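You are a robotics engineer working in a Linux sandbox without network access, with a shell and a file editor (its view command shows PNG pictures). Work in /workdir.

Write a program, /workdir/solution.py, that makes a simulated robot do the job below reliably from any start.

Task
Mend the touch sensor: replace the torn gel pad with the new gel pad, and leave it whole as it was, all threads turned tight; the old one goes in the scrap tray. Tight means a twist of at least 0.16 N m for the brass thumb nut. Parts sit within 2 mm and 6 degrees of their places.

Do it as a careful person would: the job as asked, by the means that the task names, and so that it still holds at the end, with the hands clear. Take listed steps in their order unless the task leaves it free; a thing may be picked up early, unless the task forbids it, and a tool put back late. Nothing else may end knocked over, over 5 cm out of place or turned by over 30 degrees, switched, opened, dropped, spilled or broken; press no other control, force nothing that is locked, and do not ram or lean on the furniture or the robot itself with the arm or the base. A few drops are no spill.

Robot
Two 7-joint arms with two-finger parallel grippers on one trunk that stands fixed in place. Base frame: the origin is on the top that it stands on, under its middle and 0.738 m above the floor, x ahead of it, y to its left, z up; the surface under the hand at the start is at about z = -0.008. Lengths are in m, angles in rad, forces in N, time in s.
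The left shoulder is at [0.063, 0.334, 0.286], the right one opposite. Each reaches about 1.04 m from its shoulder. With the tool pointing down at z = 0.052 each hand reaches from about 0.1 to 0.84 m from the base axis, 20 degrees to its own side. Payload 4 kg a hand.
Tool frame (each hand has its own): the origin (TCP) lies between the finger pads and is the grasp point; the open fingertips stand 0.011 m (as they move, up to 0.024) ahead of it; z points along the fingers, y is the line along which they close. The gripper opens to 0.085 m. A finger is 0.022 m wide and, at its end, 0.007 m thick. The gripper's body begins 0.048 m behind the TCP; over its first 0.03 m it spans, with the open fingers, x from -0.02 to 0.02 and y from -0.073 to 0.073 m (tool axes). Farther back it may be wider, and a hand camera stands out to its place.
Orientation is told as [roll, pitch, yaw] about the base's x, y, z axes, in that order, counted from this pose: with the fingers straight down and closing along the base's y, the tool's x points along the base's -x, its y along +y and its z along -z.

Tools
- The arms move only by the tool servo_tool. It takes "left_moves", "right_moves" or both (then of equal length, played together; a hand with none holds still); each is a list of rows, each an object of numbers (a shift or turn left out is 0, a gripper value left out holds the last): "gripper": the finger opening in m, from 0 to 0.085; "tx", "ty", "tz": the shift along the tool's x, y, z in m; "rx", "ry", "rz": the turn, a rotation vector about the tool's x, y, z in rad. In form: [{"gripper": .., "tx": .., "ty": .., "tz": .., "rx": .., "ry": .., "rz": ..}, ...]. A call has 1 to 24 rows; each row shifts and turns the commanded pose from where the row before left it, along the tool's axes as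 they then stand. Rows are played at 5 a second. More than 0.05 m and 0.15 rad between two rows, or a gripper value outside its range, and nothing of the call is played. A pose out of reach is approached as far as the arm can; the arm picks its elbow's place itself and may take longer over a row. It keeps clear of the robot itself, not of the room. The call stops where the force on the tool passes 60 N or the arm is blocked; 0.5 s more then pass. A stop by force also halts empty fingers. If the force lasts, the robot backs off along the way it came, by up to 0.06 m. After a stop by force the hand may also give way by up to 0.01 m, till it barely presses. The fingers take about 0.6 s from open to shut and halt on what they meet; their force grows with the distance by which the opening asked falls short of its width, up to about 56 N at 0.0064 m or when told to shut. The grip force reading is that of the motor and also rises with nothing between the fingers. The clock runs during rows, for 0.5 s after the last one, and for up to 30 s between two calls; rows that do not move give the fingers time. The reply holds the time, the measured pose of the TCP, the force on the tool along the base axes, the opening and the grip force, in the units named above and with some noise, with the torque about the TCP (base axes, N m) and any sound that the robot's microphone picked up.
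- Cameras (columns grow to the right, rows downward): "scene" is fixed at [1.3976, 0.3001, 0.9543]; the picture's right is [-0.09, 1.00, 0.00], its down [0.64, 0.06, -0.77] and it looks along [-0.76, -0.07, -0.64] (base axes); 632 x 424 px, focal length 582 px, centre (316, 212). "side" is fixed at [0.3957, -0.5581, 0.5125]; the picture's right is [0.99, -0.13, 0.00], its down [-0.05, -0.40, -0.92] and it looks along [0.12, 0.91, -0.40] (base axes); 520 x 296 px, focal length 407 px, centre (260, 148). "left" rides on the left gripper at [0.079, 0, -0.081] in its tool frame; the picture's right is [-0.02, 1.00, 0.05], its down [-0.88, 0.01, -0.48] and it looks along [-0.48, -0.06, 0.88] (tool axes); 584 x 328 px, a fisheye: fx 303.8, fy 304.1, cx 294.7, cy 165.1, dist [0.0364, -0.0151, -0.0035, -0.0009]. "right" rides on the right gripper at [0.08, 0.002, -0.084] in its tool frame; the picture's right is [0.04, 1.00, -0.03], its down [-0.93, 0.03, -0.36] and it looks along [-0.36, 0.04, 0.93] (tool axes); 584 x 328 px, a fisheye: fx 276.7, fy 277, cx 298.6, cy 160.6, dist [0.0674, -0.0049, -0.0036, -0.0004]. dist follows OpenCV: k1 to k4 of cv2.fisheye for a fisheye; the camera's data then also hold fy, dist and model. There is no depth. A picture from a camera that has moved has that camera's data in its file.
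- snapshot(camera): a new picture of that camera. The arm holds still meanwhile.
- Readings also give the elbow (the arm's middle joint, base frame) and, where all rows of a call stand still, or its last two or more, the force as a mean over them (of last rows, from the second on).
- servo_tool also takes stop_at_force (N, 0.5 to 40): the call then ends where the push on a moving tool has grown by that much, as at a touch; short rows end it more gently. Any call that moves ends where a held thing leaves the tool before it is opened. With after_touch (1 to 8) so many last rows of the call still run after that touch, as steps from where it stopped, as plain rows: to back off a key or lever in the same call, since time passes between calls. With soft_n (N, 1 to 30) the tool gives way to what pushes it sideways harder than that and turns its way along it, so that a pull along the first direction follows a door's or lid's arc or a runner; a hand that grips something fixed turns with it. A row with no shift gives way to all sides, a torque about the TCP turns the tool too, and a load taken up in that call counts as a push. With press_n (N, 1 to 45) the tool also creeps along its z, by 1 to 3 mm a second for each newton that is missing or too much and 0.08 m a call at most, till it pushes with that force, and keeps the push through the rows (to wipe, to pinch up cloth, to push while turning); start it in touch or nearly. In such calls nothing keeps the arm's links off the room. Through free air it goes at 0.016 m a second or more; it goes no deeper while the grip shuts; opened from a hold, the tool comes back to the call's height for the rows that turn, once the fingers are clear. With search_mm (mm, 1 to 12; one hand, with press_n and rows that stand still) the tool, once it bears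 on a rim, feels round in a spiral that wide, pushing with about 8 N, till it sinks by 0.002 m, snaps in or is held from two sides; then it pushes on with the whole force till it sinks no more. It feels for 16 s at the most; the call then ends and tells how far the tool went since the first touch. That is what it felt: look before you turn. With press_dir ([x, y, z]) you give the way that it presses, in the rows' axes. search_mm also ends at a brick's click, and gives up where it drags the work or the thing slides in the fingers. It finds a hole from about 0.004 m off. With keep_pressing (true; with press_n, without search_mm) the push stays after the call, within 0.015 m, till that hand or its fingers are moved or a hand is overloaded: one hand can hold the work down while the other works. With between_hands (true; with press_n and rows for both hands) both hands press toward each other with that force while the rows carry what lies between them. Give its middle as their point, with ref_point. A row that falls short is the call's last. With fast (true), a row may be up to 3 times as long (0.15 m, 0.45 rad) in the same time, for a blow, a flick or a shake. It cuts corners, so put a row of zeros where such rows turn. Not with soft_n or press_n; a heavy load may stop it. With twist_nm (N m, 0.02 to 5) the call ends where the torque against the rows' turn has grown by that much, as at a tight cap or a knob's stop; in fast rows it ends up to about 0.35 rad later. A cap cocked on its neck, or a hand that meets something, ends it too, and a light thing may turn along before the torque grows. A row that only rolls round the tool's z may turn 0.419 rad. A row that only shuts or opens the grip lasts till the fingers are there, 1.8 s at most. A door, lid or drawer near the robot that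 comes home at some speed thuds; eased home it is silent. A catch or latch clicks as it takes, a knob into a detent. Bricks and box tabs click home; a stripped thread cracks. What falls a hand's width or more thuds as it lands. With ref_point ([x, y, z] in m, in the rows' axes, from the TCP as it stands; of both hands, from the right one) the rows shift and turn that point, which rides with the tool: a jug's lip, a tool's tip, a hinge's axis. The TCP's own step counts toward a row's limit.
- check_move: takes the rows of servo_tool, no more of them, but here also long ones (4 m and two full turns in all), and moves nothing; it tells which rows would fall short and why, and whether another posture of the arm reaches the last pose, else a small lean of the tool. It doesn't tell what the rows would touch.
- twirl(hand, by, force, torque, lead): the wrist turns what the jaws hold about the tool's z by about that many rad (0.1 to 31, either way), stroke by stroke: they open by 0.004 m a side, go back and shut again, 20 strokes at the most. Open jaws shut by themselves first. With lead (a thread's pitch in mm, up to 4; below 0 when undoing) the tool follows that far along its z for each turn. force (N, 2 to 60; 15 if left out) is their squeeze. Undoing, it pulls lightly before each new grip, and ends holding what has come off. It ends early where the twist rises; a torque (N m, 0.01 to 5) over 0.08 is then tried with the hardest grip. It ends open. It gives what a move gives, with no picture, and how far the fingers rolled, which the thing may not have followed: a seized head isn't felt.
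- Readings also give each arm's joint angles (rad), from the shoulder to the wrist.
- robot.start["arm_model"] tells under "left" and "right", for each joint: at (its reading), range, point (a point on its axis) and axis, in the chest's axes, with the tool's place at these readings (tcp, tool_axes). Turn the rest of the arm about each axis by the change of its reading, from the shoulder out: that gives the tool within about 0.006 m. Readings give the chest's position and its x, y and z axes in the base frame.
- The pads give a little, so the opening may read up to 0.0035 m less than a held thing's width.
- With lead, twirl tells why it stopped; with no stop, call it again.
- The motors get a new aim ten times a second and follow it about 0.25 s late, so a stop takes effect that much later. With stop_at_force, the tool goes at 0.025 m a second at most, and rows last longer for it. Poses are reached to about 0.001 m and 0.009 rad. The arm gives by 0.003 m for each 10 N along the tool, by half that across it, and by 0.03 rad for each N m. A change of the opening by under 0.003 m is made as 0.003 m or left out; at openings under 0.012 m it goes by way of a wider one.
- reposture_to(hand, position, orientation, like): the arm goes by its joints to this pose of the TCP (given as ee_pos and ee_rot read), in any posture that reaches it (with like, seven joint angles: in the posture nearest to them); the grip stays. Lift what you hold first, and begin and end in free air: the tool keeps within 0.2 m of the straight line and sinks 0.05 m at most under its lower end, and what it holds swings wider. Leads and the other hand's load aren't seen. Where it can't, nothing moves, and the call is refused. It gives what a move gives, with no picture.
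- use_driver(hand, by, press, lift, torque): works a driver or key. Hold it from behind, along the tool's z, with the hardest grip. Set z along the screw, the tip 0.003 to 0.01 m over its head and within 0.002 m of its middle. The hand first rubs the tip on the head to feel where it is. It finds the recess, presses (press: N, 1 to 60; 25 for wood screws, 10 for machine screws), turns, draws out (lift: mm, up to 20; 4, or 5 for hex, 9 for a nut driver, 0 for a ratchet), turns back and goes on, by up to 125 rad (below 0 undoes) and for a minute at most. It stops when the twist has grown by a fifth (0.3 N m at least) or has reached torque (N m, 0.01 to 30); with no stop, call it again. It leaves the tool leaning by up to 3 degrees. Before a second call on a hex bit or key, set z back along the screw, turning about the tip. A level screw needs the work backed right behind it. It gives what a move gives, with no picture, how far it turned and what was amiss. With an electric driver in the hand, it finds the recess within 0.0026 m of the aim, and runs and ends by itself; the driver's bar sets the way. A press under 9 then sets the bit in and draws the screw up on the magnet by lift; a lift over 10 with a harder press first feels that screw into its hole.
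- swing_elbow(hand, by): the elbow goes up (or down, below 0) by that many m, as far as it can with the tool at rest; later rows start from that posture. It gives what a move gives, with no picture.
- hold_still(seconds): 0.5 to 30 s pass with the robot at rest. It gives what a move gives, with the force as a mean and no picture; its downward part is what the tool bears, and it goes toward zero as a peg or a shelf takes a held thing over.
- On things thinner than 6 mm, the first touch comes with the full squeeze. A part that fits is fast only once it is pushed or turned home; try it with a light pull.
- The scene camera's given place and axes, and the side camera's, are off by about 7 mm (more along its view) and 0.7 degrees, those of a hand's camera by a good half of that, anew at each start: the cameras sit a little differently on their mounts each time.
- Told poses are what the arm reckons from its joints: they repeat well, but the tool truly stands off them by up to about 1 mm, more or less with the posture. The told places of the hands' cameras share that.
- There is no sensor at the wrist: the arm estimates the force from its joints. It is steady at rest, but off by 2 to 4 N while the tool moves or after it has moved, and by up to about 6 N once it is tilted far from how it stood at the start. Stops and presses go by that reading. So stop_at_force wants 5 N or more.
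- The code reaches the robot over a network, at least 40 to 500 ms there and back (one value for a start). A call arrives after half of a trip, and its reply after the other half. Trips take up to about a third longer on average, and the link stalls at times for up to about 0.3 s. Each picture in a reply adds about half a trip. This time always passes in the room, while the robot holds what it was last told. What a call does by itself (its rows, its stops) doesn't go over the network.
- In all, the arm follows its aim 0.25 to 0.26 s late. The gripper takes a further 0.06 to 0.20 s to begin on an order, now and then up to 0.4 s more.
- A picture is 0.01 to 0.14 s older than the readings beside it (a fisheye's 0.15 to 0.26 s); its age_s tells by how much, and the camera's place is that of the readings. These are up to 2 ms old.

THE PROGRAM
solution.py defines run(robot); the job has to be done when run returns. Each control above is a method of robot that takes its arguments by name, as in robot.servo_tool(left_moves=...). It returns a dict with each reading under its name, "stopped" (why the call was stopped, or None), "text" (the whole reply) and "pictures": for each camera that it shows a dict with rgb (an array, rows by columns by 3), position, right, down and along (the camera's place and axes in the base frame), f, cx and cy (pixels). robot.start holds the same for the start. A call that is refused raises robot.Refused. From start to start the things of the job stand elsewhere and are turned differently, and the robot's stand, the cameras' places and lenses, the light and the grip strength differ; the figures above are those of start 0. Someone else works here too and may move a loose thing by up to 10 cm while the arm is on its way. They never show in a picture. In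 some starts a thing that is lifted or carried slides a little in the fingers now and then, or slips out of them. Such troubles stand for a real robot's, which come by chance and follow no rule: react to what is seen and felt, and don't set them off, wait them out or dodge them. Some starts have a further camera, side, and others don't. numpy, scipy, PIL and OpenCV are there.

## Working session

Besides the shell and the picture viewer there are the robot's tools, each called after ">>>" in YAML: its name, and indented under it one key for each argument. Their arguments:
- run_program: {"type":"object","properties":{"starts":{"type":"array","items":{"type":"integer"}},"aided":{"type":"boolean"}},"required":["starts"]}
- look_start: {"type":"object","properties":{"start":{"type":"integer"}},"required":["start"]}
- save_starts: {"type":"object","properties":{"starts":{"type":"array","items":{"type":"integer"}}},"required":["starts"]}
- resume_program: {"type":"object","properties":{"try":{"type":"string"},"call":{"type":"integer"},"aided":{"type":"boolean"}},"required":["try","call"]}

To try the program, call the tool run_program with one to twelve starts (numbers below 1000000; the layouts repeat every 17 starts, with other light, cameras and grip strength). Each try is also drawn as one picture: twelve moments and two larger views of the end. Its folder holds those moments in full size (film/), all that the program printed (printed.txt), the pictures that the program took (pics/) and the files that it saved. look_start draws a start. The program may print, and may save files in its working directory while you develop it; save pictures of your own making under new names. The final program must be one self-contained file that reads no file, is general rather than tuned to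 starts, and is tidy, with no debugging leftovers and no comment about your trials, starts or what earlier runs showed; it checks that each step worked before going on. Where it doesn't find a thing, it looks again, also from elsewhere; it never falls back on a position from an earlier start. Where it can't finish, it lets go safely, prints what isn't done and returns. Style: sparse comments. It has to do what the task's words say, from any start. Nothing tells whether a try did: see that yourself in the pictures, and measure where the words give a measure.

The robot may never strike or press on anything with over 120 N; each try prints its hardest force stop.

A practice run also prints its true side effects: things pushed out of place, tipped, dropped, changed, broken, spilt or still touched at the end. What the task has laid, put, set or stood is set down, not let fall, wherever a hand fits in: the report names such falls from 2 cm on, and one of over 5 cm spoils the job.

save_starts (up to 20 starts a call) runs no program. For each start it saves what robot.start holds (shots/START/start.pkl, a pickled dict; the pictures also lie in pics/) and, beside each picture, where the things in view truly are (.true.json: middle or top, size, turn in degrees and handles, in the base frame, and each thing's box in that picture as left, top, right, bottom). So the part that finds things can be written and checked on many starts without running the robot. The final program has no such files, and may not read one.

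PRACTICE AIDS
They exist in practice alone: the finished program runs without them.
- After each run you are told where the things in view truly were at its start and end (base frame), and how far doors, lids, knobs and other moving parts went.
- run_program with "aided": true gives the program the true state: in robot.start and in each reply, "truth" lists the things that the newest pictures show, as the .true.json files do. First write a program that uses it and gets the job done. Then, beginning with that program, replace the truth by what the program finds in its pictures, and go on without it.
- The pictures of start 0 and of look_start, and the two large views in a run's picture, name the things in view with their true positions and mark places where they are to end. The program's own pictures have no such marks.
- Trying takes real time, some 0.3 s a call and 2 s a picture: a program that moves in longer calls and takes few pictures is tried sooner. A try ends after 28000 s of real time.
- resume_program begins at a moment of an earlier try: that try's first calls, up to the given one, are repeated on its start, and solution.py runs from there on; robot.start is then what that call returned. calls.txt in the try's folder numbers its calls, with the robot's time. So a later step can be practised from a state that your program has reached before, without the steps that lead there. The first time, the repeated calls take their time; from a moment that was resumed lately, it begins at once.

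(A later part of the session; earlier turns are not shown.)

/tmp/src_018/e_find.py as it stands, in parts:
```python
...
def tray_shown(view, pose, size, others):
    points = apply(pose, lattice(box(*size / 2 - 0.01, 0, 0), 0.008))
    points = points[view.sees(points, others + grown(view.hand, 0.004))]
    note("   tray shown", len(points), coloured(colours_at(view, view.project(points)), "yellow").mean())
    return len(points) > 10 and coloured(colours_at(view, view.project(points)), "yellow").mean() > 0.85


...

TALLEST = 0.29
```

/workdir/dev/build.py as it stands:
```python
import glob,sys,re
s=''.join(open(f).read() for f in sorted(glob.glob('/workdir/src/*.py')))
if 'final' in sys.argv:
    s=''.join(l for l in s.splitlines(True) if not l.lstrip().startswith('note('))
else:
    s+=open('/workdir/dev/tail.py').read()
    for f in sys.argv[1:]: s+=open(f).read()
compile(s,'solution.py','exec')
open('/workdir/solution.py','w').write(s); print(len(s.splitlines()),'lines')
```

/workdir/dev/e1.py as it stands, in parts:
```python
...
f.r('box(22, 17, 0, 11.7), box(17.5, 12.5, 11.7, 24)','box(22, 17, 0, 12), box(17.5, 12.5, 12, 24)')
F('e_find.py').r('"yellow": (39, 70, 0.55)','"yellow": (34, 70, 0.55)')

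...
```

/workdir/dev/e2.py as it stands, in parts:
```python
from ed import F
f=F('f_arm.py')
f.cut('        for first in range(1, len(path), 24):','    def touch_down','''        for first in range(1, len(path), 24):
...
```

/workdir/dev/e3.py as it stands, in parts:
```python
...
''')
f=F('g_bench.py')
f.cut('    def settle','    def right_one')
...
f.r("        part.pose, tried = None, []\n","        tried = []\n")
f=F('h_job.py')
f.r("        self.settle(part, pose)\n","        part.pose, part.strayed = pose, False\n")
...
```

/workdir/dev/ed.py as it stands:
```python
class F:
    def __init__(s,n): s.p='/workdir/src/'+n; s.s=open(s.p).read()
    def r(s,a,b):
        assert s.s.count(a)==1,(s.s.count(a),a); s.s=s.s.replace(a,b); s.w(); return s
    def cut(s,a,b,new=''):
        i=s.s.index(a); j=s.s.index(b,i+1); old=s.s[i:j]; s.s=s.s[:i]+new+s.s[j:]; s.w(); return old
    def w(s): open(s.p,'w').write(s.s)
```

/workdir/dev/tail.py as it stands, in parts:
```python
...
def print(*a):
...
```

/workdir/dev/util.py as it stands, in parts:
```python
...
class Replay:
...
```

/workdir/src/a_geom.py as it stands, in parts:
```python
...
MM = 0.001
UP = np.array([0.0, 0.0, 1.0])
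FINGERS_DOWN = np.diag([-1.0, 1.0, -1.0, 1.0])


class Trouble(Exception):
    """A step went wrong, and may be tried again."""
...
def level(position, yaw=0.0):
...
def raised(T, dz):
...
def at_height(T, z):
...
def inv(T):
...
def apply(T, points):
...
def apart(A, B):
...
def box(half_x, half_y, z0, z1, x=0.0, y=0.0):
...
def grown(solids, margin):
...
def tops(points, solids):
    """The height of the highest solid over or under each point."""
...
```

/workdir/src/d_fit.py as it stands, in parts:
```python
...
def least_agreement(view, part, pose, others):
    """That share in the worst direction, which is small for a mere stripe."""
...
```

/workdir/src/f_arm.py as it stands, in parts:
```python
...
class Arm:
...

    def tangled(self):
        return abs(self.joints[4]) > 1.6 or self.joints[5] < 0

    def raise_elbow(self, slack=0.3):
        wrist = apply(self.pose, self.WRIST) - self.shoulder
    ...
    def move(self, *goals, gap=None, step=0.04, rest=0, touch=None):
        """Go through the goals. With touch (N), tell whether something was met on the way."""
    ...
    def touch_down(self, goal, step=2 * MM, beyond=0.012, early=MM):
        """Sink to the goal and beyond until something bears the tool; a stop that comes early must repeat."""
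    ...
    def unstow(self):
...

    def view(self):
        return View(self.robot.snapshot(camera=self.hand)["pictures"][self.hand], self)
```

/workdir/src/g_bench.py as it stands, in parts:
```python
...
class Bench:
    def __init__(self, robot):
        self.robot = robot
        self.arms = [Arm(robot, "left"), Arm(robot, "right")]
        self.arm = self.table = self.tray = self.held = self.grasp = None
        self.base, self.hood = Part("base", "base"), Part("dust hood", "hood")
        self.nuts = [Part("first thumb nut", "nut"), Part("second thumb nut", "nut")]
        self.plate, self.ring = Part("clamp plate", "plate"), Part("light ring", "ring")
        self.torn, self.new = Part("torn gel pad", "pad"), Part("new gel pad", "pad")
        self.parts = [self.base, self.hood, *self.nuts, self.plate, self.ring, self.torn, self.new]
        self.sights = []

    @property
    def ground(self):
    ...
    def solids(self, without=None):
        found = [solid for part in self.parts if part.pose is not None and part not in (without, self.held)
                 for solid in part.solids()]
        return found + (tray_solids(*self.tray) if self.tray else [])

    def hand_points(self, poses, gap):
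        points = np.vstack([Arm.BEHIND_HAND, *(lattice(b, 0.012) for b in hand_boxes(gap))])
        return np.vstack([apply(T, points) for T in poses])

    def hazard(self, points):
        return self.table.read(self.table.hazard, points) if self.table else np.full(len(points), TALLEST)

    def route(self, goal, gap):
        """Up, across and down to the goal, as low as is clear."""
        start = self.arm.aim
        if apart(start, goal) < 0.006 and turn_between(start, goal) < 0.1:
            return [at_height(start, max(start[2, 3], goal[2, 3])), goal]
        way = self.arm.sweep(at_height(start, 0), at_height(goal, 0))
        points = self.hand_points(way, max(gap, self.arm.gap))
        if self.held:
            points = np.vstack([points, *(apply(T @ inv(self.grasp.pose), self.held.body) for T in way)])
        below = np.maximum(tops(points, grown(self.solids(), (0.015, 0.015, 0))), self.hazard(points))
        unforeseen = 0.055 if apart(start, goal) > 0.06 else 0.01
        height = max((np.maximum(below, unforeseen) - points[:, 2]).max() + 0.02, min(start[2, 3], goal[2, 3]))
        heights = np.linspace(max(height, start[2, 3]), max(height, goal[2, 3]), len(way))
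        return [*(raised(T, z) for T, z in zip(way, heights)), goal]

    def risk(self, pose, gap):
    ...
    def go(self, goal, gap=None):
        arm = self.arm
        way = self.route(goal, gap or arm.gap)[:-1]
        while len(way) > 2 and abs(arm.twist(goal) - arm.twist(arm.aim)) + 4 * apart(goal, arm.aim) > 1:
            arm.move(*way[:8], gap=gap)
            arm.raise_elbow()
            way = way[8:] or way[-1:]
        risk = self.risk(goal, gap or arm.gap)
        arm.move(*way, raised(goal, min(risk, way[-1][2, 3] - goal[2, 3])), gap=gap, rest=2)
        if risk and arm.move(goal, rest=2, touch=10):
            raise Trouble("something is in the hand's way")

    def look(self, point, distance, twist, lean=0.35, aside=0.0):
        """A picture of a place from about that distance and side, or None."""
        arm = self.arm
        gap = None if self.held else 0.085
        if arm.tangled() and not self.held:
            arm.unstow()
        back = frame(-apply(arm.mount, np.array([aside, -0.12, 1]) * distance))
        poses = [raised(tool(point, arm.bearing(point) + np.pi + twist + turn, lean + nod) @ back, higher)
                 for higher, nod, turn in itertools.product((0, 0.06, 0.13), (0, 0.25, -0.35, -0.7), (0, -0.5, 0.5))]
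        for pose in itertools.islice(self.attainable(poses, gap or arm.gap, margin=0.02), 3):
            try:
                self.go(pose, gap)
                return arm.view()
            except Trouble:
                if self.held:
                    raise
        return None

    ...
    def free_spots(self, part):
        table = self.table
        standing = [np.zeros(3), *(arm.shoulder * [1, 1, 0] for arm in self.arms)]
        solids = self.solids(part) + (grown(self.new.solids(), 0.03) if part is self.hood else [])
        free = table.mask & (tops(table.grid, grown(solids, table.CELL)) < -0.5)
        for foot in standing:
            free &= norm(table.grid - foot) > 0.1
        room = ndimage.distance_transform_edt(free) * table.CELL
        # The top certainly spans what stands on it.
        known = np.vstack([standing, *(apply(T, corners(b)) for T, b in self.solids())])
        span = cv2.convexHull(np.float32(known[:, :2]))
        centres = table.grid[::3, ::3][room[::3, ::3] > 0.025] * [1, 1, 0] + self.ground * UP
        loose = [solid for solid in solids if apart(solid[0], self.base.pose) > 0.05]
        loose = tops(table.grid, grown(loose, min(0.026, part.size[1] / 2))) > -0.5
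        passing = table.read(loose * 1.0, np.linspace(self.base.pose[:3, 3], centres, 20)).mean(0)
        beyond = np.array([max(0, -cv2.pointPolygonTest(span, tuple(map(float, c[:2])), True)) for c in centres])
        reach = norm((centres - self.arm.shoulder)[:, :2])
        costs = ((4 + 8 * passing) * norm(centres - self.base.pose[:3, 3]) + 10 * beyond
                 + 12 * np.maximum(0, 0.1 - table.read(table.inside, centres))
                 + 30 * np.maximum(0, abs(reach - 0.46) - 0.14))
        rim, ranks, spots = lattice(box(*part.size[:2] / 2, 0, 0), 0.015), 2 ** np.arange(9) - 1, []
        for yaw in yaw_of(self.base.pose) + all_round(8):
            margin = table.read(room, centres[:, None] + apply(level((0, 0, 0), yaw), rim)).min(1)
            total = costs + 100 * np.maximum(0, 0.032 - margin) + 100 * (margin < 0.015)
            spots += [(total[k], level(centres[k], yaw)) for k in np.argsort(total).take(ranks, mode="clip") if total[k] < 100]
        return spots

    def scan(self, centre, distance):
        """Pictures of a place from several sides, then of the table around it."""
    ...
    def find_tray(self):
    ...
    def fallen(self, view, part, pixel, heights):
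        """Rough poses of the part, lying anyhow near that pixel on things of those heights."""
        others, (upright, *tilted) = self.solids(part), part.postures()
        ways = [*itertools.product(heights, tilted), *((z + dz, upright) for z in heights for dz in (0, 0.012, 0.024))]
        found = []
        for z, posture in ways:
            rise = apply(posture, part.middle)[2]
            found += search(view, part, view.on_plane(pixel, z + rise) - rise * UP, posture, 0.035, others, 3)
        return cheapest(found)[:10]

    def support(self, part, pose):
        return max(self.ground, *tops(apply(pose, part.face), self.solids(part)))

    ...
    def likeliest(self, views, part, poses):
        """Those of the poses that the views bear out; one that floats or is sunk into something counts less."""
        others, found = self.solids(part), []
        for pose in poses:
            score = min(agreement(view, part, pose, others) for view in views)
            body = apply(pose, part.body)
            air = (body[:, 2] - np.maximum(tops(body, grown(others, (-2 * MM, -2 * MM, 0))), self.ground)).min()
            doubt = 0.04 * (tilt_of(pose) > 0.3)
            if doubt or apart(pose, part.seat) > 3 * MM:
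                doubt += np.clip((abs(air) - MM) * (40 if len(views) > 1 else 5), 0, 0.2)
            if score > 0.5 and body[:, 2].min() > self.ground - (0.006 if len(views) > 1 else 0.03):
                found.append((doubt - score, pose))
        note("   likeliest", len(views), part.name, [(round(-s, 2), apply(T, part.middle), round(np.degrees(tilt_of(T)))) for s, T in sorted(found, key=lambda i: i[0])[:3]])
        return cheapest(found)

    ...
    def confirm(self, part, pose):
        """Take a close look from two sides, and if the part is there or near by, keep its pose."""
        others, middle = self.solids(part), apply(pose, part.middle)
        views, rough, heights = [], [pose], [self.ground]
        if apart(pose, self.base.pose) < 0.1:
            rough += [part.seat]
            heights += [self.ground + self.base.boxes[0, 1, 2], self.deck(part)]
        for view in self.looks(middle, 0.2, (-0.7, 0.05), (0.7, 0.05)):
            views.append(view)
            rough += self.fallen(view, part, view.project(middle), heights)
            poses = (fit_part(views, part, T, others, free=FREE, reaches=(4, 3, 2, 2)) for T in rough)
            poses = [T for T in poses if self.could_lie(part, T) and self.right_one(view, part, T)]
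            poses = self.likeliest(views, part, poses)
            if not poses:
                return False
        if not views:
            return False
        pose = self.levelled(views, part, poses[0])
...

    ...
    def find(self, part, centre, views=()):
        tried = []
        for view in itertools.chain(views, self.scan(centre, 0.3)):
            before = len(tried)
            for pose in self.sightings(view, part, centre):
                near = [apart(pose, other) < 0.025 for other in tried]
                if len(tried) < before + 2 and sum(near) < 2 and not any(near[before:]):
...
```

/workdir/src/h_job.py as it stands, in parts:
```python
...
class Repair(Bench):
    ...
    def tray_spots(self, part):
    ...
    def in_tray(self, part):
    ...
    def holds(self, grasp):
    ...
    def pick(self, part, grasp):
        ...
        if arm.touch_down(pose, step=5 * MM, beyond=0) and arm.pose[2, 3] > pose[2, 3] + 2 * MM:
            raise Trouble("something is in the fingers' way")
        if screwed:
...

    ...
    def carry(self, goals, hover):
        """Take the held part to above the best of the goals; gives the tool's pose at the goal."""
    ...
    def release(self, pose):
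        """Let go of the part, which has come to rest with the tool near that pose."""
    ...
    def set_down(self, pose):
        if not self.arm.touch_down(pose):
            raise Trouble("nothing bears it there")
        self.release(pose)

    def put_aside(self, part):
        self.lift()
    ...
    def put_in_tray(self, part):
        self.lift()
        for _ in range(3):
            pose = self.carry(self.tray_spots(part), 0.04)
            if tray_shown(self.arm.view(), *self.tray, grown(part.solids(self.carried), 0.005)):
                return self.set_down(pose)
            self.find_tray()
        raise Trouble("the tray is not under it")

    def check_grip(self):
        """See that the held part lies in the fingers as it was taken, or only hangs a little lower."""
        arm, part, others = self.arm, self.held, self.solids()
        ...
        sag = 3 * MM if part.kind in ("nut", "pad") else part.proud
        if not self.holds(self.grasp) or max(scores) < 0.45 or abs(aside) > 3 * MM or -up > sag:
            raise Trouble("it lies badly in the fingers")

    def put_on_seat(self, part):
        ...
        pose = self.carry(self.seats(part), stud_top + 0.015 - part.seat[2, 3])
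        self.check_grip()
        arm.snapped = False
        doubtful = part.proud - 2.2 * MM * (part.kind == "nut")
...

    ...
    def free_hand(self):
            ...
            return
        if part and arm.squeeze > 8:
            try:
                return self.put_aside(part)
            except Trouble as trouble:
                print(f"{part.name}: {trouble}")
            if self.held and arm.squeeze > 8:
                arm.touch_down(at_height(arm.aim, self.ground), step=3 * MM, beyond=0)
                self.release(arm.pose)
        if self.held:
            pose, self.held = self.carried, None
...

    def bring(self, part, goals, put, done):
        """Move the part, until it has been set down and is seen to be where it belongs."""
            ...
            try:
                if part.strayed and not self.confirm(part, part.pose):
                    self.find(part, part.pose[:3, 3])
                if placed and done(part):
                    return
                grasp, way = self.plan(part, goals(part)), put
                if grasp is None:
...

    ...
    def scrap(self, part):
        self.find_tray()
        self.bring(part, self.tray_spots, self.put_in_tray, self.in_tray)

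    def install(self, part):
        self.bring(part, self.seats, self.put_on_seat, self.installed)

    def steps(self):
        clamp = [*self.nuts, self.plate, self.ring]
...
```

```bash
cd /workdir/dev && cat > /tmp/j.py <<'EOF'
import sys; sys.path.insert(0,'/workdir/dev')
from util import *
r=Replay('018_start139')
for n in range(1,300):
    name,k,d=r.calls[n]
    if 'left_ee_pos' in d and name!='snapshot' and (n<175 or n>263): print(n,name[:6],d['left_ee_pos'],np.round(d['left_ee_rot'],1),d['left_joint angles'])
EOF
python3 /tmp/j.py | awk 'NR%2==0' | cut -c1-150
cat > /tmp/j2.py <<'EOF'
import sys; sys.path.insert(0,'/workdir/dev')
from util import *
for dd in sorted(glob.glob('/workdir/runs/01[68]_start*')):
    r=Replay(os.path.basename(dd)); J=[]
    hand='left' if sum('left_moves' in k for _,k,_ in r.calls)>20 else 'right'
    for name,k,d in r.calls[5:]:
        if hand+'_ee_pos' in d: J.append(d[hand+'_joint angles']+[d[hand+'_elbow'][2]])
    J=np.array(J); print(os.path.basename(dd),hand,np.round(J.min(0),1),np.round(J.max(0),1))
EOF
python3 /tmp/j2.py
```

```text
2 repost [0.4218, 0.4639, 0.3401] [0. 0. 0.] [0.38, 0.232, 0.944, 1.574, -0.19, 1.431, -2.564]
4 repost [0.4743, 0.4837, 0.4261] [ 0.   0.2 -2.8] [-0.332, 0.162, 0.035, 1.316, -0.009, 1.466, 0.01]
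9 servo_ [0.6506, 0.3911, 0.3397] [-0.   0.4  2. ] [-0.447, 0.67, -0.391, 0.901, -0.096, 1.496, 1.272]
11 servo_ [0.6508, 0.3894, 0.3394] [0.  0.3 2. ] [-0.328, 0.653, -0.117, 0.892, -0.267, 1.532, 1.367]
15 servo_ [0.4681, 0.3385, 0.3396] [ 0.   0.4 -2.1] [0.541, 0.143, 0.361, 1.667, 0.302, 1.243, -1.349]
19 servo_ [0.5879, 0.316, 0.1755] [-0.  -0.1 -1.9] [0.124, 0.66, 0.272, 1.372, -0.279, 1.189, -1.03]
23 servo_ [0.5566, 0.4178, 0.1692] [-0.   0.3  3.1] [-0.333, 0.421, -0.131, 1.888, -0.082, 0.503, 0.346]
27 servo_ [0.5483, 0.1982, 0.1722] [0.  0.3 3.1] [0.365, 0.408, 0.072, 1.887, 0.108, 0.511, -0.325]
31 servo_ [0.5993, 0.285, 0.1762] [ 0.  -0.1  1.8] [-0.035, 0.705, -0.307, 1.306, 0.304, 1.213, 1.033]
35 servo_ [0.5586, 0.1642, 0.0456] [0.  0.  3.1] [0.305, 0.805, -0.019, 1.552, 0.016, 0.784, -0.262]
37 servo_ [0.5589, 0.1641, 0.0161] [0.  0.  3.1] [0.307, 0.857, -0.017, 1.562, 0.016, 0.723, -0.262]
40 servo_ [0.5575, 0.0302, 0.1063] [0.  0.3 1.9] [0.134, 0.78, -0.49, 1.536, 0.194, 0.689, 0.686]
42 servo_ [0.5579, 0.0311, 0.1063] [0.  0.3 1.8] [0.347, 0.723, -0.115, 1.543, -0.236, 0.698, 1.031]
46 servo_ [0.5321, 0.0156, 0.1065] [-0.   0.3  2.8] [0.86, 0.66, 0.365, 1.714, -0.319, 0.522, 0.045]
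50 servo_ [0.3762, 0.1466, 0.3413] [ 0.   0.3 -2.7] [1.735, -0.005, 0.951, 1.812, 0.347, 1.218, -1.295]
54 swing_ [0.4169, 0.1563, 0.3408] [-0.   0.3  2.4] [1.74, -0.169, 1.237, 1.857, 0.082, 1.004, 0.248]
60 servo_ [0.5891, 0.2978, 0.1677] [-0.  -0.  -2.4] [2.775, -0.731, 2.45, 1.428, 0.483, 1.157, -1.115]
62 servo_ [0.5888, 0.2997, 0.1679] [-0.   0.  -2.4] [2.923, -0.668, 2.744, 1.426, 0.274, 1.105, -0.946]
65 servo_ [0.5894, 0.2997, 0.1074] [ 0.  -0.  -2.4] [2.759, -0.824, 2.436, 1.504, 0.585, 1.033, -1.182]
67 servo_ [0.5893, 0.2993, 0.1376] [ 0.  -0.  -2.4] [2.745, -0.787, 2.403, 1.473, 0.56, 1.101, -1.164]
70 servo_ [0.6348, 0.1786, 0.0682] [-0.   0.  -2.4] [3.018, -1.014, 2.405, 1.258, 0.689, 1.121, -1.386]
72 servo_ [0.6346, 0.1787, 0.0681] [-0.   0.  -2.4] [3.016, -1.016, 2.403, 1.26, 0.691, 1.121, -1.388]
75 servo_ [0.6345, 0.1784, 0.1223] [-0.   0.  -2.4] [3.005, -0.953, 2.356, 1.21, 0.66, 1.23, -1.361]
79 swing_ [0.6014, 0.2856, 0.1267] [ 0.  -0.   2.3] [2.948, -0.752, 2.73, 1.421, 0.325, 1.04, 0.538]
83 servo_ [0.5732, 0.3063, 0.1265] [0.  0.  3.1] [2.756, -0.744, 2.487, 1.553, 0.504, 1.014, -0.356]
85 servo_ [0.5735, 0.3061, 0.1268] [ 0.  -0.   3.1] [2.904, -0.691, 2.747, 1.538, 0.298, 0.977, -0.185]
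89 swing_ [0.5775, 0.2876, 0.1274] [ 0. -0. -2.] [2.925, -0.703, 2.721, 1.52, 0.319, 0.988, -1.433]
95 servo_ [0.5607, 0.2743, 0.1475] [-0.   0.   3.1] [2.674, -0.799, 2.182, 1.571, 0.709, 1.147, -0.583]
97 servo_ [0.5612, 0.2744, 0.1468] [ 0.  -0.   3.1] [3.035, -0.63, 2.871, 1.543, 0.185, 1.0, -0.148]
100 servo_ [0.5618, 0.2752, 0.0907] [ 0.  -0.   3.1] [2.861, -0.764, 2.574, 1.616, 0.489, 0.908, -0.398]
102 servo_ [0.5611, 0.2747, 0.0904] [ 0.  -0.  -0.8] [2.777, -0.81, 2.416, 1.627, 0.632, 0.949, -2.96]
104 servo_ [0.5606, 0.2751, 0.098] [-0.  -0.  -0.8] [2.73, -0.827, 2.33, 1.623, 0.684, 0.995, -2.997]
107 servo_ [0.5356, 0.1544, 0.1165] [-0.  -0.  -2.7] [2.831, -1.016, 1.909, 1.59, 0.99, 1.276, -1.566]
109 servo_ [0.5295, 0.1191, 0.0423] [-0.   0.   3.1] [3.042, -0.972, 2.288, 1.616, 0.86, 0.967, -0.988]
111 servo_ [0.5299, 0.1183, 0.0196] [-0.   0.   3.1] [3.054, -1.011, 2.309, 1.623, 0.897, 0.932, -1.014]
113 servo_ [0.5293, 0.1199, 0.0499] [-0.   0.   3.1] [3.032, -0.967, 2.267, 1.616, 0.86, 0.986, -0.99]
120 servo_ [0.617, 0.3246, 0.1466] [0.  0.  3.1] [2.63, -0.922, 2.147, 1.356, 0.773, 1.269, -0.456]
122 servo_ [0.6178, 0.3237, 0.1468] [-0.   0.   3.1] [2.979, -0.733, 2.901, 1.337, 0.183, 1.093, -0.038]
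125 servo_ [0.6174, 0.3238, 0.0915] [-0.   0.   3.1] [2.798, -0.866, 2.555, 1.405, 0.517, 1.026, -0.278]
127 servo_ [0.618, 0.3235, 0.091] [-0.   0.  -0.6] [2.74, -0.904, 2.431, 1.405, 0.623, 1.065, -2.986]
129 servo_ [0.6177, 0.3239, 0.0935] [-0.  -0.  -0.6] [2.683, -0.939, 2.313, 1.407, 0.716, 1.11, -3.044]
131 servo_ [0.6177, 0.3238, 0.0935] [-0.  -0.  -0.6] [2.684, -0.941, 2.313, 1.407, 0.716, 1.11, -3.046]
133 twirl [0.6176, 0.3244, 0.1005] [ 0.  -0.  -0.6] [2.681, -0.932, 2.297, 1.407, 0.73, 1.126, -3.056]
135 servo_ [0.6174, 0.324, 0.1302] [ 0.  -0.  -0.6] [2.674, -0.895, 2.271, 1.375, 0.702, 1.187, -3.035]
138 swing_ [0.5394, 0.1778, 0.1201] [ 0.  -0.  -2.6] [3.058, -0.712, 2.576, 1.595, 0.438, 0.965, -1.213]
140 swing_ [0.484, 0.0736, 0.1134] [-0.   0.   2.3] [3.058, -0.894, 2.089, 1.641, 0.85, 1.127, -0.349]
142 servo_ [0.4845, 0.0738, 0.0219] [ 0.  -0.   2.3] [3.061, -1.103, 2.082, 1.698, 1.101, 1.061, -0.513]
144 servo_ [0.4843, 0.074, 0.0218] [ 0.  -0.   2.3] [3.061, -1.103, 2.08, 1.698, 1.103, 1.061, -0.515]
147 servo_ [0.4848, 0.0737, 0.0786] [ 0.  -0.   2.3] [3.032, -1.023, 1.998, 1.667, 1.012, 1.159, -0.459]
153 swing_ [0.5905, 0.2994, 0.1353] [ 0.   0.  -2.4] [2.904, -0.717, 2.709, 1.464, 0.328, 1.031, -0.984]
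156 servo_ [0.5891, 0.2986, 0.1159] [ 0.   0.  -2.4] [2.861, -0.759, 2.63, 1.492, 0.412, 1.0, -1.054]
158 servo_ [0.589, 0.2983, 0.0758] [-0.   0.  -2.4] [2.784, -0.864, 2.478, 1.531, 0.607, 0.963, -1.215]
161 servo_ [0.6563, 0.4042, 0.1092] [0.  0.  2.5] [2.553, -1.061, 2.135, 1.203, 0.866, 1.302, 0.291]
163 servo_ [0.6637, 0.4195, 0.0391] [ 0.  -0.   2.3] [2.681, -1.054, 2.532, 1.194, 0.606, 1.073, 0.665]
165 servo_ [0.6638, 0.4198, 0.0149] [-0.  -0.   2.3] [2.688, -1.084, 2.557, 1.208, 0.613, 1.021, 0.658]
168 servo_ [0.6645, 0.4205, 0.0742] [-0.  -0.   2.3] [2.669, -1.012, 2.499, 1.171, 0.595, 1.138, 0.675]
266 swing_ [0.3864, 0.1353, 0.1125] [ 0.  -0.2 -2.3] [2.985, -0.581, 2.454, 1.979, 0.234, 0.77, -1.447]
268 servo_ [0.2624, 0.0466, 0.0169] [ 0.  -0.2 -2.4] [3.058, -1.428, 1.616, 2.222, 1.424, 1.255, -2.834]
270 servo_ [0.2627, 0.0471, 0.0473] [ 0.  -0.2 -2.4] [3.047, -1.365, 1.553, 2.208, 1.332, 1.272, -2.812]
275 servo_ [0.3801, 0.1684, 0.2508] [0.  0.3 2.6] [2.601, -1.084, 0.941, 2.18, 1.152, 1.655, -1.33]
277 servo_ [0.3802, 0.1683, 0.2506] [0.  0.3 2.6] [1.749, -0.173, 1.166, 2.183, 0.288, 0.693, -0.26]
283 swing_ [0.5889, 0.2998, 0.1301] [ 0.   0.  -2.4] [0.209, 0.691, 0.262, 1.471, -0.195, 1.004, -0.614]
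286 servo_ [0.589, 0.2984, 0.1098] [ 0.   0.  -2.4] [0.209, 0.719, 0.257, 1.492, -0.206, 0.956, -0.611]
288 servo_ [0.5888, 0.2984, 0.0698] [ 0.   0.  -2.4] [0.199, 0.778, 0.239, 1.527, -0.22, 0.862, -0.59]
291 servo_ [0.4038, 0.1479, 0.1163] [ 0.  -0.   2.4] [0.37, 0.463, -0.15, 1.972, 0.096, 0.716, 0.152]
294 servo_ [0.4039, 0.1484, 0.0241] [0.  0.  2.4] [0.41, 0.661, -0.101, 2.051, 0.148, 0.436, 0.113]
296 servo_ [0.4036, 0.1495, 0.0547] [0.  0.  2.4] [0.393, 0.59, -0.12, 2.037, 0.134, 0.522, 0.127]
016_start124 left [-1.  -0.2 -0.8  1.3 -0.9  0.4 -3.1  0.5] [1.2 1.  1.5 2.4 0.5 1.4 2.1 0.7]
016_start125 left [-0.3  0.  -0.7  1.1 -0.7  0.4 -3.   0.5] [1.  1.  1.  2.3 0.5 1.4 2.  0.7]
016_start126 left [-0.6 -0.1 -0.6  1.1 -0.8  0.4 -3.   0.5] [1.  1.  1.2 2.3 0.5 1.4 2.1 0.7]
016_start127 left [-0.8  0.  -0.7  0.6 -0.8  0.4 -3.   0.4] [0.5 1.2 1.1 2.2 0.5 1.4 2.  0.7]
016_start128 left [-0.5  0.  -0.4  0.5 -0.7  0.4 -3.   0.5] [0.9 1.2 0.8 2.1 0.4 1.6 1.5 0.7]
016_start129 left [-0.7 -0.1 -0.5  0.8 -0.8  0.5 -2.9  0.5] [1.  0.9 1.3 2.  0.4 1.5 2.  0.7]Traceback (most recent call last):
  File "/tmp/j2.py", line 8, in <module>
    J=np.array(J); print(os.path.basename(dd),hand,np.round(J.min(0),1),np.round(J.max(0),1))
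                                                            ~~~~~^^^
    return umr_minimum(a, axis, None, out, keepdims, initial, where)
ValueError: zero-size array to reduction operation minimum which has no identity
```

```bash
cd /workdir/dev && cat > /tmp/e.py <<'EOF'
import sys; sys.path.insert(0,'/workdir/dev')
from ed import F
f=F('f_arm.py')
f.r('''    def tangled(self):
        return abs(self.joints[4]) > 1.6 or self.joints[5] < 0

''','')
f.r('''    def view(self):
''','''    def untangle(self):
        """Undo a flip of the shoulder or the wrist."""
        if max(abs(self.joints[2]), abs(self.joints[4])) > 1.6 or self.joints[5] < 0:
            self.unstow()

    def view(self):
''')
f=F('e_find.py')
f.r('"yellow").mean() > 0.85','"yellow").mean() > 0.75')
f.r('''TALLEST = 0.29

''','')
f.s=f.s.rstrip('\n')+'\n\n\n'; f.w()
f=F('a_geom.py')
f.r('''FINGERS_DOWN = np.diag([-1.0, 1.0, -1.0, 1.0])
''','''FINGERS_DOWN = np.diag([-1.0, 1.0, -1.0, 1.0])
TALLEST, TALLEST_LOOSE = 0.29, 0.075
''')
f=F('g_bench.py')
f.r("        self.sights = []\n\n    @property","        self.sights, self.shunned = [], []\n\n    @property")
f.r('''    def hazard(self, points):
''','''    def moving_points(self, poses, gap):
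        load = [apply(T @ inv(self.grasp.pose), self.held.body) for T in poses if self.held]
        return np.vstack([self.hand_points(poses, gap), *load])

    def hazard(self, points):
''')
f.r('''        points = self.hand_points(way, max(gap, self.arm.gap))
        if self.held:
            points = np.vstack([points, *(apply(T @ inv(self.grasp.pose), self.held.body) for T in way)])
''','''        points = self.moving_points(way, max(gap, self.arm.gap))
''')
f.r("unforeseen = 0.055 if apart(start, goal) > 0.06 else 0.01","unforeseen = TALLEST_LOOSE - 0.015 if apart(start, goal) > 0.06 else 0.01")
f.r('''        risk = self.risk(goal, gap or arm.gap)
        arm.move(*way, raised(goal, min(risk, way[-1][2, 3] - goal[2, 3])), gap=gap, rest=2)
        if risk and arm.move(goal, rest=2, touch=10):
            raise Trouble("something is in the hand's way")
''','''        lowest = self.moving_points([goal], gap or arm.gap)[:, 2].min()
        wary = min(max(self.risk(goal, gap or arm.gap), TALLEST_LOOSE - lowest), way[-1][2, 3] - goal[2, 3])
        arm.move(*way, raised(goal, wary), gap=gap, rest=2)
        if wary > MM and arm.move(goal, step=5 * MM, rest=2, touch=10):
            raise self.bumped()

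    def bumped(self):
        """The hand met something: keep off that place, and look for the loose things anew."""
        self.shunned.append((level(self.arm.pose[:3, 3]), box(0.05, 0.05, -MM, 0)))
        for part in self.parts:
            part.strayed |= part.pose is not None and part is not self.torn and not part.seated
        return Trouble("something is in the hand's way")
''')
f.r('''        if arm.tangled() and not self.held:
            arm.unstow()
''','''        if not self.held:
            arm.untangle()
''')
f.r("free = table.mask & (tops(table.grid, grown(solids, table.CELL)) < -0.5)","free = table.mask & (tops(table.grid, grown(solids + self.shunned, table.CELL)) < -0.5)")
f.r('''        """Those of the poses that the views bear out; one that floats or is sunk into something counts less."""''','''        """(cost, pose) of those poses that the views bear out; it costs more to float or be sunk into something."""''')
f.r('''            if score > 0.5 and body[:, 2].min() > self.ground - (0.006 if len(views) > 1 else 0.03):
''','''            if (score > 0.5 and body[:, 2].min() > self.ground - (0.006 if len(views) > 1 else 0.03)
                    and min(least_agreement(view, part, pose, others) for view in views) > 0.35):
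''')
f.r('''        return cheapest(found)

    def sightings(self, view, part, centre):
        """Poses in which the part may be lying in this picture, the likeliest first."""''','''        return found

    def sightings(self, view, part, centre):
        """(cost, pose) for the ways in which the part may be lying in this picture."""''')
f.r("poses = self.likeliest(views, part, poses)","poses = cheapest(self.likeliest(views, part, poses))")
f.r('''        for view in itertools.chain(views, self.scan(centre, 0.3)):
            before = len(tried)
            for pose in self.sightings(view, part, centre):
''','''        for batch in itertools.chain([views], zip(self.scan(centre, 0.3))):
            before = len(tried)
            for pose in cheapest(item for view in batch for item in self.sightings(view, part, centre)):
''')
f.s=f.s.rstrip('\n')+'''

    def take_stock(self):
        for part in self.parts:
            if part.strayed and not self.confirm(part, part.pose):
                self.find(part, part.pose[:3, 3])


'''; f.w()
f=F('h_job.py')
f.r('''            raise Trouble("something is in the fingers' way")''','''            raise self.bumped()''')
f.r('''            raise Trouble("nothing bears it there")
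''','''            raise Trouble("nothing bears it there")
        if self.arm.pose[2, 3] > pose[2, 3] + 0.018 and not insist:
            raise self.bumped()
''') if 0 else None
f.r('''        for _ in range(3):
            pose = self.carry(self.tray_spots(part), 0.04)
            if tray_shown(self.arm.view(), *self.tray, grown(part.solids(self.carried), 0.005)):
                return self.set_down(pose)
            self.find_tray()
        raise Trouble("the tray is not under it")
''','''        pose = self.carry(self.tray_spots(part), 0.04)
        if not tray_shown(self.arm.view(), *self.tray, grown(part.solids(self.carried), 0.005)):
            self.find_tray()
            pose = self.carry(self.tray_spots(part), 0.04)
        self.set_down(pose)
''')
f.r('''                if part.strayed and not self.confirm(part, part.pose):
                    self.find(part, part.pose[:3, 3])
                if placed and done(part):
                    return
''','''                self.take_stock()
                if placed and done(part):
                    return
                self.arm.untangle()
''')
f.r('''        self.bring(part, self.tray_spots, self.put_in_tray, self.in_tray)
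''','''        self.bring(part, self.tray_spots, self.put_in_tray, self.in_tray)
        self.find_tray()
        if not self.in_tray(part):
            part.strayed = True
            raise Trouble("the tray has been moved")
''')
EOF
python3 /tmp/e.py; cat lint.py
```

```text
import ast,builtins,sys,symtable,re
src=open('/workdir/solution.py').read(); t=ast.parse(src)
top=symtable.symtable(src,'s','exec'); g={s.get_name() for s in top.get_symbols() if s.is_assigned() or s.is_imported() or s.is_namespace()}
def walk(tb):
    for s in tb.get_symbols():
        if s.is_global() and s.is_referenced() and s.get_name() not in g and not hasattr(builtins,s.get_name()): print('undefined',s.get_name(),tb.get_name())
    for c in tb.get_children(): walk(c)
walk(top)
defs={n.name for n in ast.walk(t) if isinstance(n,(ast.FunctionDef,ast.ClassDef))}
stores={n.attr for n in ast.walk(t) if isinstance(n,ast.Attribute) and isinstance(n.ctx,ast.Store)}|{n.id for n in ast.walk(t) if isinstance(n,ast.Name) and isinstance(n.ctx,ast.Store)}
for n in ast.walk(t):
    if isinstance(n,ast.Attribute) and isinstance(n.value,ast.Name) and n.value.id in('self','arm','part','job','nut') and n.attr not in defs|stores|{'size','face','boxes','width','tips','rest','proud'}: print('attr?',n.value.id,n.attr,n.lineno)
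for d in defs|g:
    if len(re.findall(r'\b'+d+r'\b',src))<2 and not d.startswith('_'): print('unused',d)
```

```bash
cd /workdir/dev && cat > /tmp/e.py <<'EOF'
import sys; sys.path.insert(0,'/workdir/dev')
from ed import F
f=F('h_job.py')
f.r('''            raise Trouble("nothing bears it there")
''','''            raise Trouble("nothing bears it there")
        if self.arm.pose[2, 3] > pose[2, 3] + 6.5 * MM and self.sits_well():
            raise self.bumped()
''')
f.r('''    def check_grip(self):
        """See that the held part lies in the fingers as it was taken, or only hangs a little lower."""''','''    def sits_well(self):
        """Whether the held part is seen to lie in the fingers as it was taken, or only a little lower."""''')
f.r('''        if not self.holds(self.grasp) or max(scores) < 0.45 or abs(aside) > 3 * MM or -up > sag:
            raise Trouble("it lies badly in the fingers")
''','''        return self.holds(self.grasp) and max(scores) > 0.45 and abs(aside) < 3 * MM and -up < sag
''')
f.r('''        self.check_grip()
''','''        if not self.sits_well():
            raise Trouble("it lies badly in the fingers")
''')
f.r('''        if part and arm.squeeze > 8:
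            try:
                return self.put_aside(part)
            except Trouble as trouble:
                print(f"{part.name}: {trouble}")
            if self.held and arm.squeeze > 8:
                arm.touch_down(at_height(arm.aim, self.ground), step=3 * MM, beyond=0)
                self.release(arm.pose)
''','''        for _ in range(3):
            if self.held and arm.squeeze > 8:
                with suppress(Trouble):
                    return self.put_aside(part)
        if self.held and arm.squeeze > 8:
            arm.touch_down(at_height(arm.aim, self.ground), step=3 * MM, beyond=0)
            self.release(arm.pose)
''')
EOF
python3 /tmp/e.py; python3 build.py; python3 lint.py; grep -h "tray shown" ../runs/01[68]_*/log.txt | awk '{print $NF}' | sort -n | uniq -c | tr '\n' ' '
```

```text
1656 lines
      1 0.7801       2 0.7820       1 0.7840       1 0.7854       1 0.7857       1 0.7865       4 0.7905       7 0.7915       1 0.7917       7 0.7952       2 0.7958       2 0.7962       1 0.7969       1 0.7981       1 0.8000       3 0.8009       1 0.8010       1 0.8019       1 0.8048       1 0.8075       1 0.8095       1 0.8104       1 0.9921       1 0.9926       1 0.9943      16 1.0000 
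```

>>> run_program:
  starts: [130,138,139,144,145,146,147,148,149,150,151,152]
  aided: true

```text
start 130: the program ran to its end; ended at 773 s after 382 calls; force stops 0; side effects: none; picture: runs/019_start130/film.png
truly, at the start (base frame, m): new gel pad middle [0.274, -0.577, 0.01], turned 60.0 degrees; dust hood middle [0.336, -0.449, 0.076], turned -46.0 degrees; scrap tray top [0.196, -0.259, 0.002], turned -70.0 degrees; leaflet middle [0.546, -0.274, 0.124], turned -56.0 degrees
truly, at the end (base frame, m): new gel pad middle [0.274, -0.577, 0.01], turned 60.0 degrees; light ring middle [0.336, -0.449, 0.056], turned -46.0 degrees; clamp plate middle [0.336, -0.449, 0.065], turned -46.0 degrees; brass thumb nut middle [0.31, -0.421, 0.076], turned -46.0 degrees; brass thumb nut middle [0.397, -0.359, 0.006], turned -12.0 degrees; dust hood middle [0.487, -0.555, 0.031], turned -47.0 degrees; torn gel pad middle [0.336, -0.449, 0.061], turned -46.0 degrees; scrap tray top [0.196, -0.259, 0.002], turned -70.0 degrees; leaflet middle [0.546, -0.274, 0.124], turned -56.0 degrees; scrap tray middle [0.196, -0.259, 0.012], turned -70.0 degrees
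first thumb nut: stopped in row 14 (right hand): the held thing left the tool; the commanded pose is now the measured one
first thumb nut: stopped in row 8 (right hand): the held thing left the tool; the commanded pose is now the measured one
Stopped: the first thumb nut could not be brought to its place. Not done: take off the first thumb nut; take off the second thumb nut; take off the clamp plate; take off the light ring; put the torn gel pad in the scrap tray; fit the new gel pad; fit the light ring; fit the clamp plate; fit the second thumb nut; fit the first thumb nut; fit the dust hood.
wall 814

start 138: the program ran to its end; ended at 1429 s after 426 calls; force stops 0; side effects: none; picture: runs/019_start138/film.png
truly, at the start (base frame, m): new gel pad middle [0.054, 0.07, 0.01], turned -155.0 degrees; dust hood middle [0.162, -0.005, 0.079], turned 130.0 degrees; scrap tray top [0.271, -0.175, 0.001], turned 157.0 degrees; scrap tray middle [0.271, -0.175, 0.011], turned 157.0 degrees
truly, at the end (base frame, m): dust hood middle [0.162, -0.005, 0.079], turned 130.0 degrees; torn gel pad middle [0.27, -0.176, 0.014], turned 127.0 degrees; scrap tray top [0.271, -0.175, 0.001], turned 157.0 degrees; scrap tray middle [0.271, -0.175, 0.011], turned 157.0 degrees; leaflet middle [-0.126, -0.12, 0.128], turned 126.0 degrees
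first thumb nut: it is not seen where it should be
The sensor is mended, and the torn pad is in the scrap tray.
wall 1518

start 139: the program ran to its end; ended at 1360 s after 410 calls; force stops 0; side effects: none; picture: runs/019_start139/film.png
truly, at the start (base frame, m): new gel pad middle [0.745, 0.341, 0.003], turned 66.0 degrees; dust hood middle [0.59, 0.299, 0.068], turned 41.0 degrees; scrap tray top [0.405, 0.148, -0.004], turned 48.0 degrees; leaflet middle [0.419, 0.45, 0.131], turned 41.0 degrees; scrap tray middle [0.405, 0.148, 0.007], turned 48.0 degrees
truly, at the end (base frame, m): new gel pad middle [0.59, 0.299, 0.053], turned 41.0 degrees; dust hood middle [0.59, 0.299, 0.068], turned 41.0 degrees; torn gel pad middle [0.405, 0.149, 0.008], turned -42.0 degrees; scrap tray top [0.405, 0.148, -0.004], turned 48.0 degrees; leaflet middle [0.419, 0.45, 0.131], turned 41.0 degrees; scrap tray middle [0.405, 0.148, 0.007], turned 48.0 degrees
light ring: stopped in row 8 (left hand): the held thing left the tool; the commanded pose is now the measured one
dust hood: the fingers missed it
The sensor is mended, and the torn pad is in the scrap tray.
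wall 1392

start 144: the program ran to its end; ended at 1470 s after 377 calls; force stops 0; side effects: none; picture: runs/019_start144/film.png
truly, at the start (base frame, m): new gel pad middle [0.727, 0.504, 0.007], turned -15.0 degrees; dust hood middle [0.547, 0.422, 0.074], turned 51.0 degrees; scrap tray top [0.492, 0.221, -0.001], turned 50.0 degrees; leaflet middle [0.264, 0.556, 0.139], turned 44.0 degrees; scrap tray middle [0.492, 0.221, 0.009], turned 50.0 degrees
truly, at the end (base frame, m): new gel pad middle [0.547, 0.422, 0.058], turned 51.0 degrees; dust hood middle [0.547, 0.422, 0.074], turned 51.0 degrees; torn gel pad middle [0.492, 0.221, 0.011], turned -10.0 degrees; scrap tray top [0.492, 0.221, -0.001], turned 50.0 degrees; scrap tray middle [0.492, 0.221, 0.009], turned 50.0 degrees; leaflet middle [0.264, 0.556, 0.139], turned 44.0 degrees
The sensor is mended, and the torn pad is in the scrap tray.
wall 1531

start 145: the program ran to its end; ended at 1488 s after 389 calls; force stops 0; side effects: none; picture: runs/019_start145/film.png
truly, at the start (base frame, m): new gel pad middle [0.776, 0.506, 0.002], turned -173.0 degrees; dust hood middle [0.651, 0.345, 0.067], turned 41.0 degrees; scrap tray top [0.501, 0.148, -0.006], turned 18.0 degrees; leaflet middle [0.432, 0.485, 0.126], turned 30.0 degrees; scrap tray middle [0.501, 0.148, 0.004], turned 18.0 degrees
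truly, at the end (base frame, m): new gel pad middle [0.651, 0.345, 0.052], turned -139.0 degrees; dust hood middle [0.651, 0.345, 0.067], turned 41.0 degrees; torn gel pad middle [0.5, 0.148, 0.006], turned -12.0 degrees; scrap tray top [0.501, 0.147, -0.006], turned 18.0 degrees; leaflet middle [0.432, 0.485, 0.126], turned 30.0 degrees; scrap tray middle [0.501, 0.147, 0.004], turned 18.0 degrees
dust hood: it is not seen where it should be
The sensor is mended, and the torn pad is in the scrap tray.
wall 1530

start 146: the program ran to its end; ended at 230 s after 119 calls; force stops 0; side effects: ts hood on the floor; picture: runs/019_start146/film.png
truly, at the start (base frame, m): new gel pad middle [0.527, 0.596, 0.008], turned 78.0 degrees; dust hood middle [0.575, 0.415, 0.083], turned 52.0 degrees; scrap tray top [0.433, 0.23, -0.001], turned 55.0 degrees; leaflet middle [0.344, 0.618, 0.137], turned 61.0 degrees; scrap tray middle [0.433, 0.23, 0.009], turned 55.0 degrees
truly, at the end (base frame, m): new gel pad middle [0.527, 0.596, 0.008], turned 78.0 degrees; light ring middle [0.575, 0.415, 0.061], turned 52.0 degrees; clamp plate middle [0.575, 0.415, 0.07], turned 52.0 degrees; brass thumb nut middle [0.549, 0.382, 0.082], turned 52.0 degrees; brass thumb nut middle [0.602, 0.449, 0.084], turned 0.0 degrees; dust hood middle [1.163, -1.056, -0.697], turned -41.0 degrees; torn gel pad middle [0.575, 0.415, 0.065], turned 52.0 degrees; scrap tray top [0.433, 0.23, -0.001], turned 55.0 degrees; scrap tray middle [0.433, 0.23, 0.009], turned 55.0 degrees
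dust hood: stopped in row 6 (left hand): the held thing left the tool; the commanded pose is now the measured one
Stopped: the dust hood was not found. Not done: take off the dust hood; find the studs; take off the first thumb nut; take off the second thumb nut; take off the clamp plate; take off the light ring; put the torn gel pad in the scrap tray; fit the new gel pad; fit the light ring; fit the clamp plate; fit the second thumb nut; fit the first thumb nut; fit the dust hood.
wall 268

start 147: the program ran to its end; ended at 1213 s after 399 calls; force stops 0; side effects: none; picture: runs/019_start147/film.png
truly, at the start (base frame, m): new gel pad middle [0.274, -0.577, 0.01], turned 60.0 degrees; dust hood middle [0.336, -0.449, 0.076], turned -46.0 degrees; scrap tray top [0.196, -0.259, 0.002], turned -70.0 degrees; leaflet middle [0.546, -0.274, 0.124], turned -56.0 degrees
truly, at the end (base frame, m): new gel pad middle [0.337, -0.449, 0.061], turned -46.0 degrees; dust hood middle [0.336, -0.449, 0.076], turned -47.0 degrees; torn gel pad middle [0.195, -0.259, 0.014], turned 20.0 degrees; scrap tray top [0.196, -0.259, 0.002], turned -70.0 degrees; leaflet middle [0.546, -0.274, 0.124], turned -56.0 degrees; scrap tray middle [0.196, -0.259, 0.012], turned -70.0 degrees
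first thumb nut: the fingers missed it
The sensor is mended, and the torn pad is in the scrap tray.
wall 1297

start 148: the program ran to its end; ended at 1601 s after 374 calls; force stops 0; side effects: none; picture: runs/019_start148/film.png
truly, at the start (base frame, m): new gel pad middle [0.594, 0.457, 0.007], turned -108.0 degrees; dust hood middle [0.597, 0.287, 0.081], turned 40.0 degrees; scrap tray top [0.436, 0.18, -0.003], turned 52.0 degrees; leaflet middle [0.373, 0.511, 0.133], turned 31.0 degrees; scrap tray middle [0.436, 0.18, 0.008], turned 52.0 degrees
truly, at the end (base frame, m): new gel pad middle [0.598, 0.287, 0.064], turned -140.0 degrees; dust hood middle [0.597, 0.287, 0.081], turned 40.0 degrees; torn gel pad middle [0.437, 0.18, 0.011], turned -8.0 degrees; scrap tray top [0.436, 0.18, -0.003], turned 52.0 degrees; scrap tray middle [0.436, 0.18, 0.008], turned 52.0 degrees; leaflet middle [0.373, 0.511, 0.133], turned 31.0 degrees
The sensor is mended, and the torn pad is in the scrap tray.
wall 1683

start 149: the program ran to its end; ended at 1304 s after 366 calls; force stops 0; side effects: none; picture: runs/019_start149/film.png
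truly, at the start (base frame, m): new gel pad middle [0.71, 0.489, 0.009], turned 81.0 degrees; dust hood middle [0.609, 0.386, 0.083], turned 45.0 degrees; scrap tray top [0.54, 0.197, 0.0], turned 37.0 degrees; leaflet middle [0.328, 0.507, 0.139], turned 30.0 degrees; scrap tray middle [0.54, 0.197, 0.011], turned 37.0 degrees
truly, at the end (base frame, m): new gel pad middle [0.61, 0.386, 0.066], turned 45.0 degrees; dust hood middle [0.609, 0.386, 0.083], turned 45.0 degrees; torn gel pad middle [0.541, 0.198, 0.013], turned -23.0 degrees; scrap tray top [0.54, 0.197, 0.0], turned 37.0 degrees; scrap tray middle [0.54, 0.197, 0.011], turned 37.0 degrees; leaflet middle [0.328, 0.507, 0.139], turned 30.0 degrees
The sensor is mended, and the torn pad is in the scrap tray.
wall 1333

start 150: the program ran to its end; ended at 1311 s after 372 calls; force stops 0; side effects: none; picture: runs/019_start150/film.png
truly, at the start (base frame, m): new gel pad middle [0.716, 0.314, 0.009], turned -67.0 degrees; dust hood middle [0.514, 0.247, 0.078], turned 45.0 degrees; scrap tray top [0.32, 0.104, 0.0], turned 7.0 degrees; scrap tray middle [0.32, 0.104, 0.011], turned 7.0 degrees; leaflet middle [0.435, 0.506, 0.122], turned 59.0 degrees
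truly, at the end (base frame, m): new gel pad middle [0.514, 0.247, 0.062], turned 44.0 degrees; dust hood middle [0.514, 0.247, 0.078], turned 44.0 degrees; torn gel pad middle [0.32, 0.105, 0.013], turned -53.0 degrees; scrap tray top [0.32, 0.104, 0.0], turned 7.0 degrees; leaflet middle [0.435, 0.506, 0.122], turned 59.0 degrees; scrap tray middle [0.32, 0.104, 0.011], turned 7.0 degrees
The sensor is mended, and the torn pad is in the scrap tray.
wall 1357

start 151: the program ran to its end; ended at 1478 s after 390 calls; force stops 0; side effects: none; picture: runs/019_start151/film.png
truly, at the start (base frame, m): new gel pad middle [0.107, 0.212, 0.004], turned -75.0 degrees; dust hood middle [0.144, 0.065, 0.077], turned 96.0 degrees; scrap tray top [0.216, -0.158, -0.005], turned 95.0 degrees; scrap tray middle [0.216, -0.158, 0.006], turned 95.0 degrees
truly, at the end (base frame, m): new gel pad middle [0.144, 0.066, 0.06], turned -83.0 degrees; dust hood middle [0.144, 0.065, 0.077], turned 96.0 degrees; torn gel pad middle [0.216, -0.158, 0.008], turned 34.0 degrees; scrap tray top [0.216, -0.158, -0.005], turned 95.0 degrees; scrap tray middle [0.216, -0.158, 0.006], turned 95.0 degrees; leaflet middle [-0.188, 0.103, 0.123], turned 100.0 degrees
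The sensor is mended, and the torn pad is in the scrap tray.
wall 1587

start 152: the program ran to its end; ended at 1412 s after 390 calls; force stops 0; side effects: none; picture: runs/019_start152/film.png
truly, at the start (base frame, m): new gel pad middle [0.666, 0.185, 0.009], turned -118.0 degrees; dust hood middle [0.615, 0.3, 0.076], turned 42.0 degrees; scrap tray top [0.473, 0.06, 0.001], turned -2.0 degrees; scrap tray middle [0.473, 0.06, 0.011], turned -2.0 degrees; leaflet middle [0.403, 0.456, 0.131], turned 58.0 degrees
truly, at the end (base frame, m): new gel pad middle [0.616, 0.3, 0.06], turned -138.0 degrees; dust hood middle [0.615, 0.3, 0.076], turned 42.0 degrees; torn gel pad middle [0.474, 0.06, 0.013], turned -32.0 degrees; scrap tray top [0.474, 0.06, 0.001], turned -2.0 degrees; leaflet middle [0.403, 0.456, 0.131], turned 58.0 degrees; scrap tray middle [0.474, 0.06, 0.011], turned -2.0 degrees
dust hood: it is not seen where it should be
The sensor is mended, and the torn pad is in the scrap tray.
wall 1464
```

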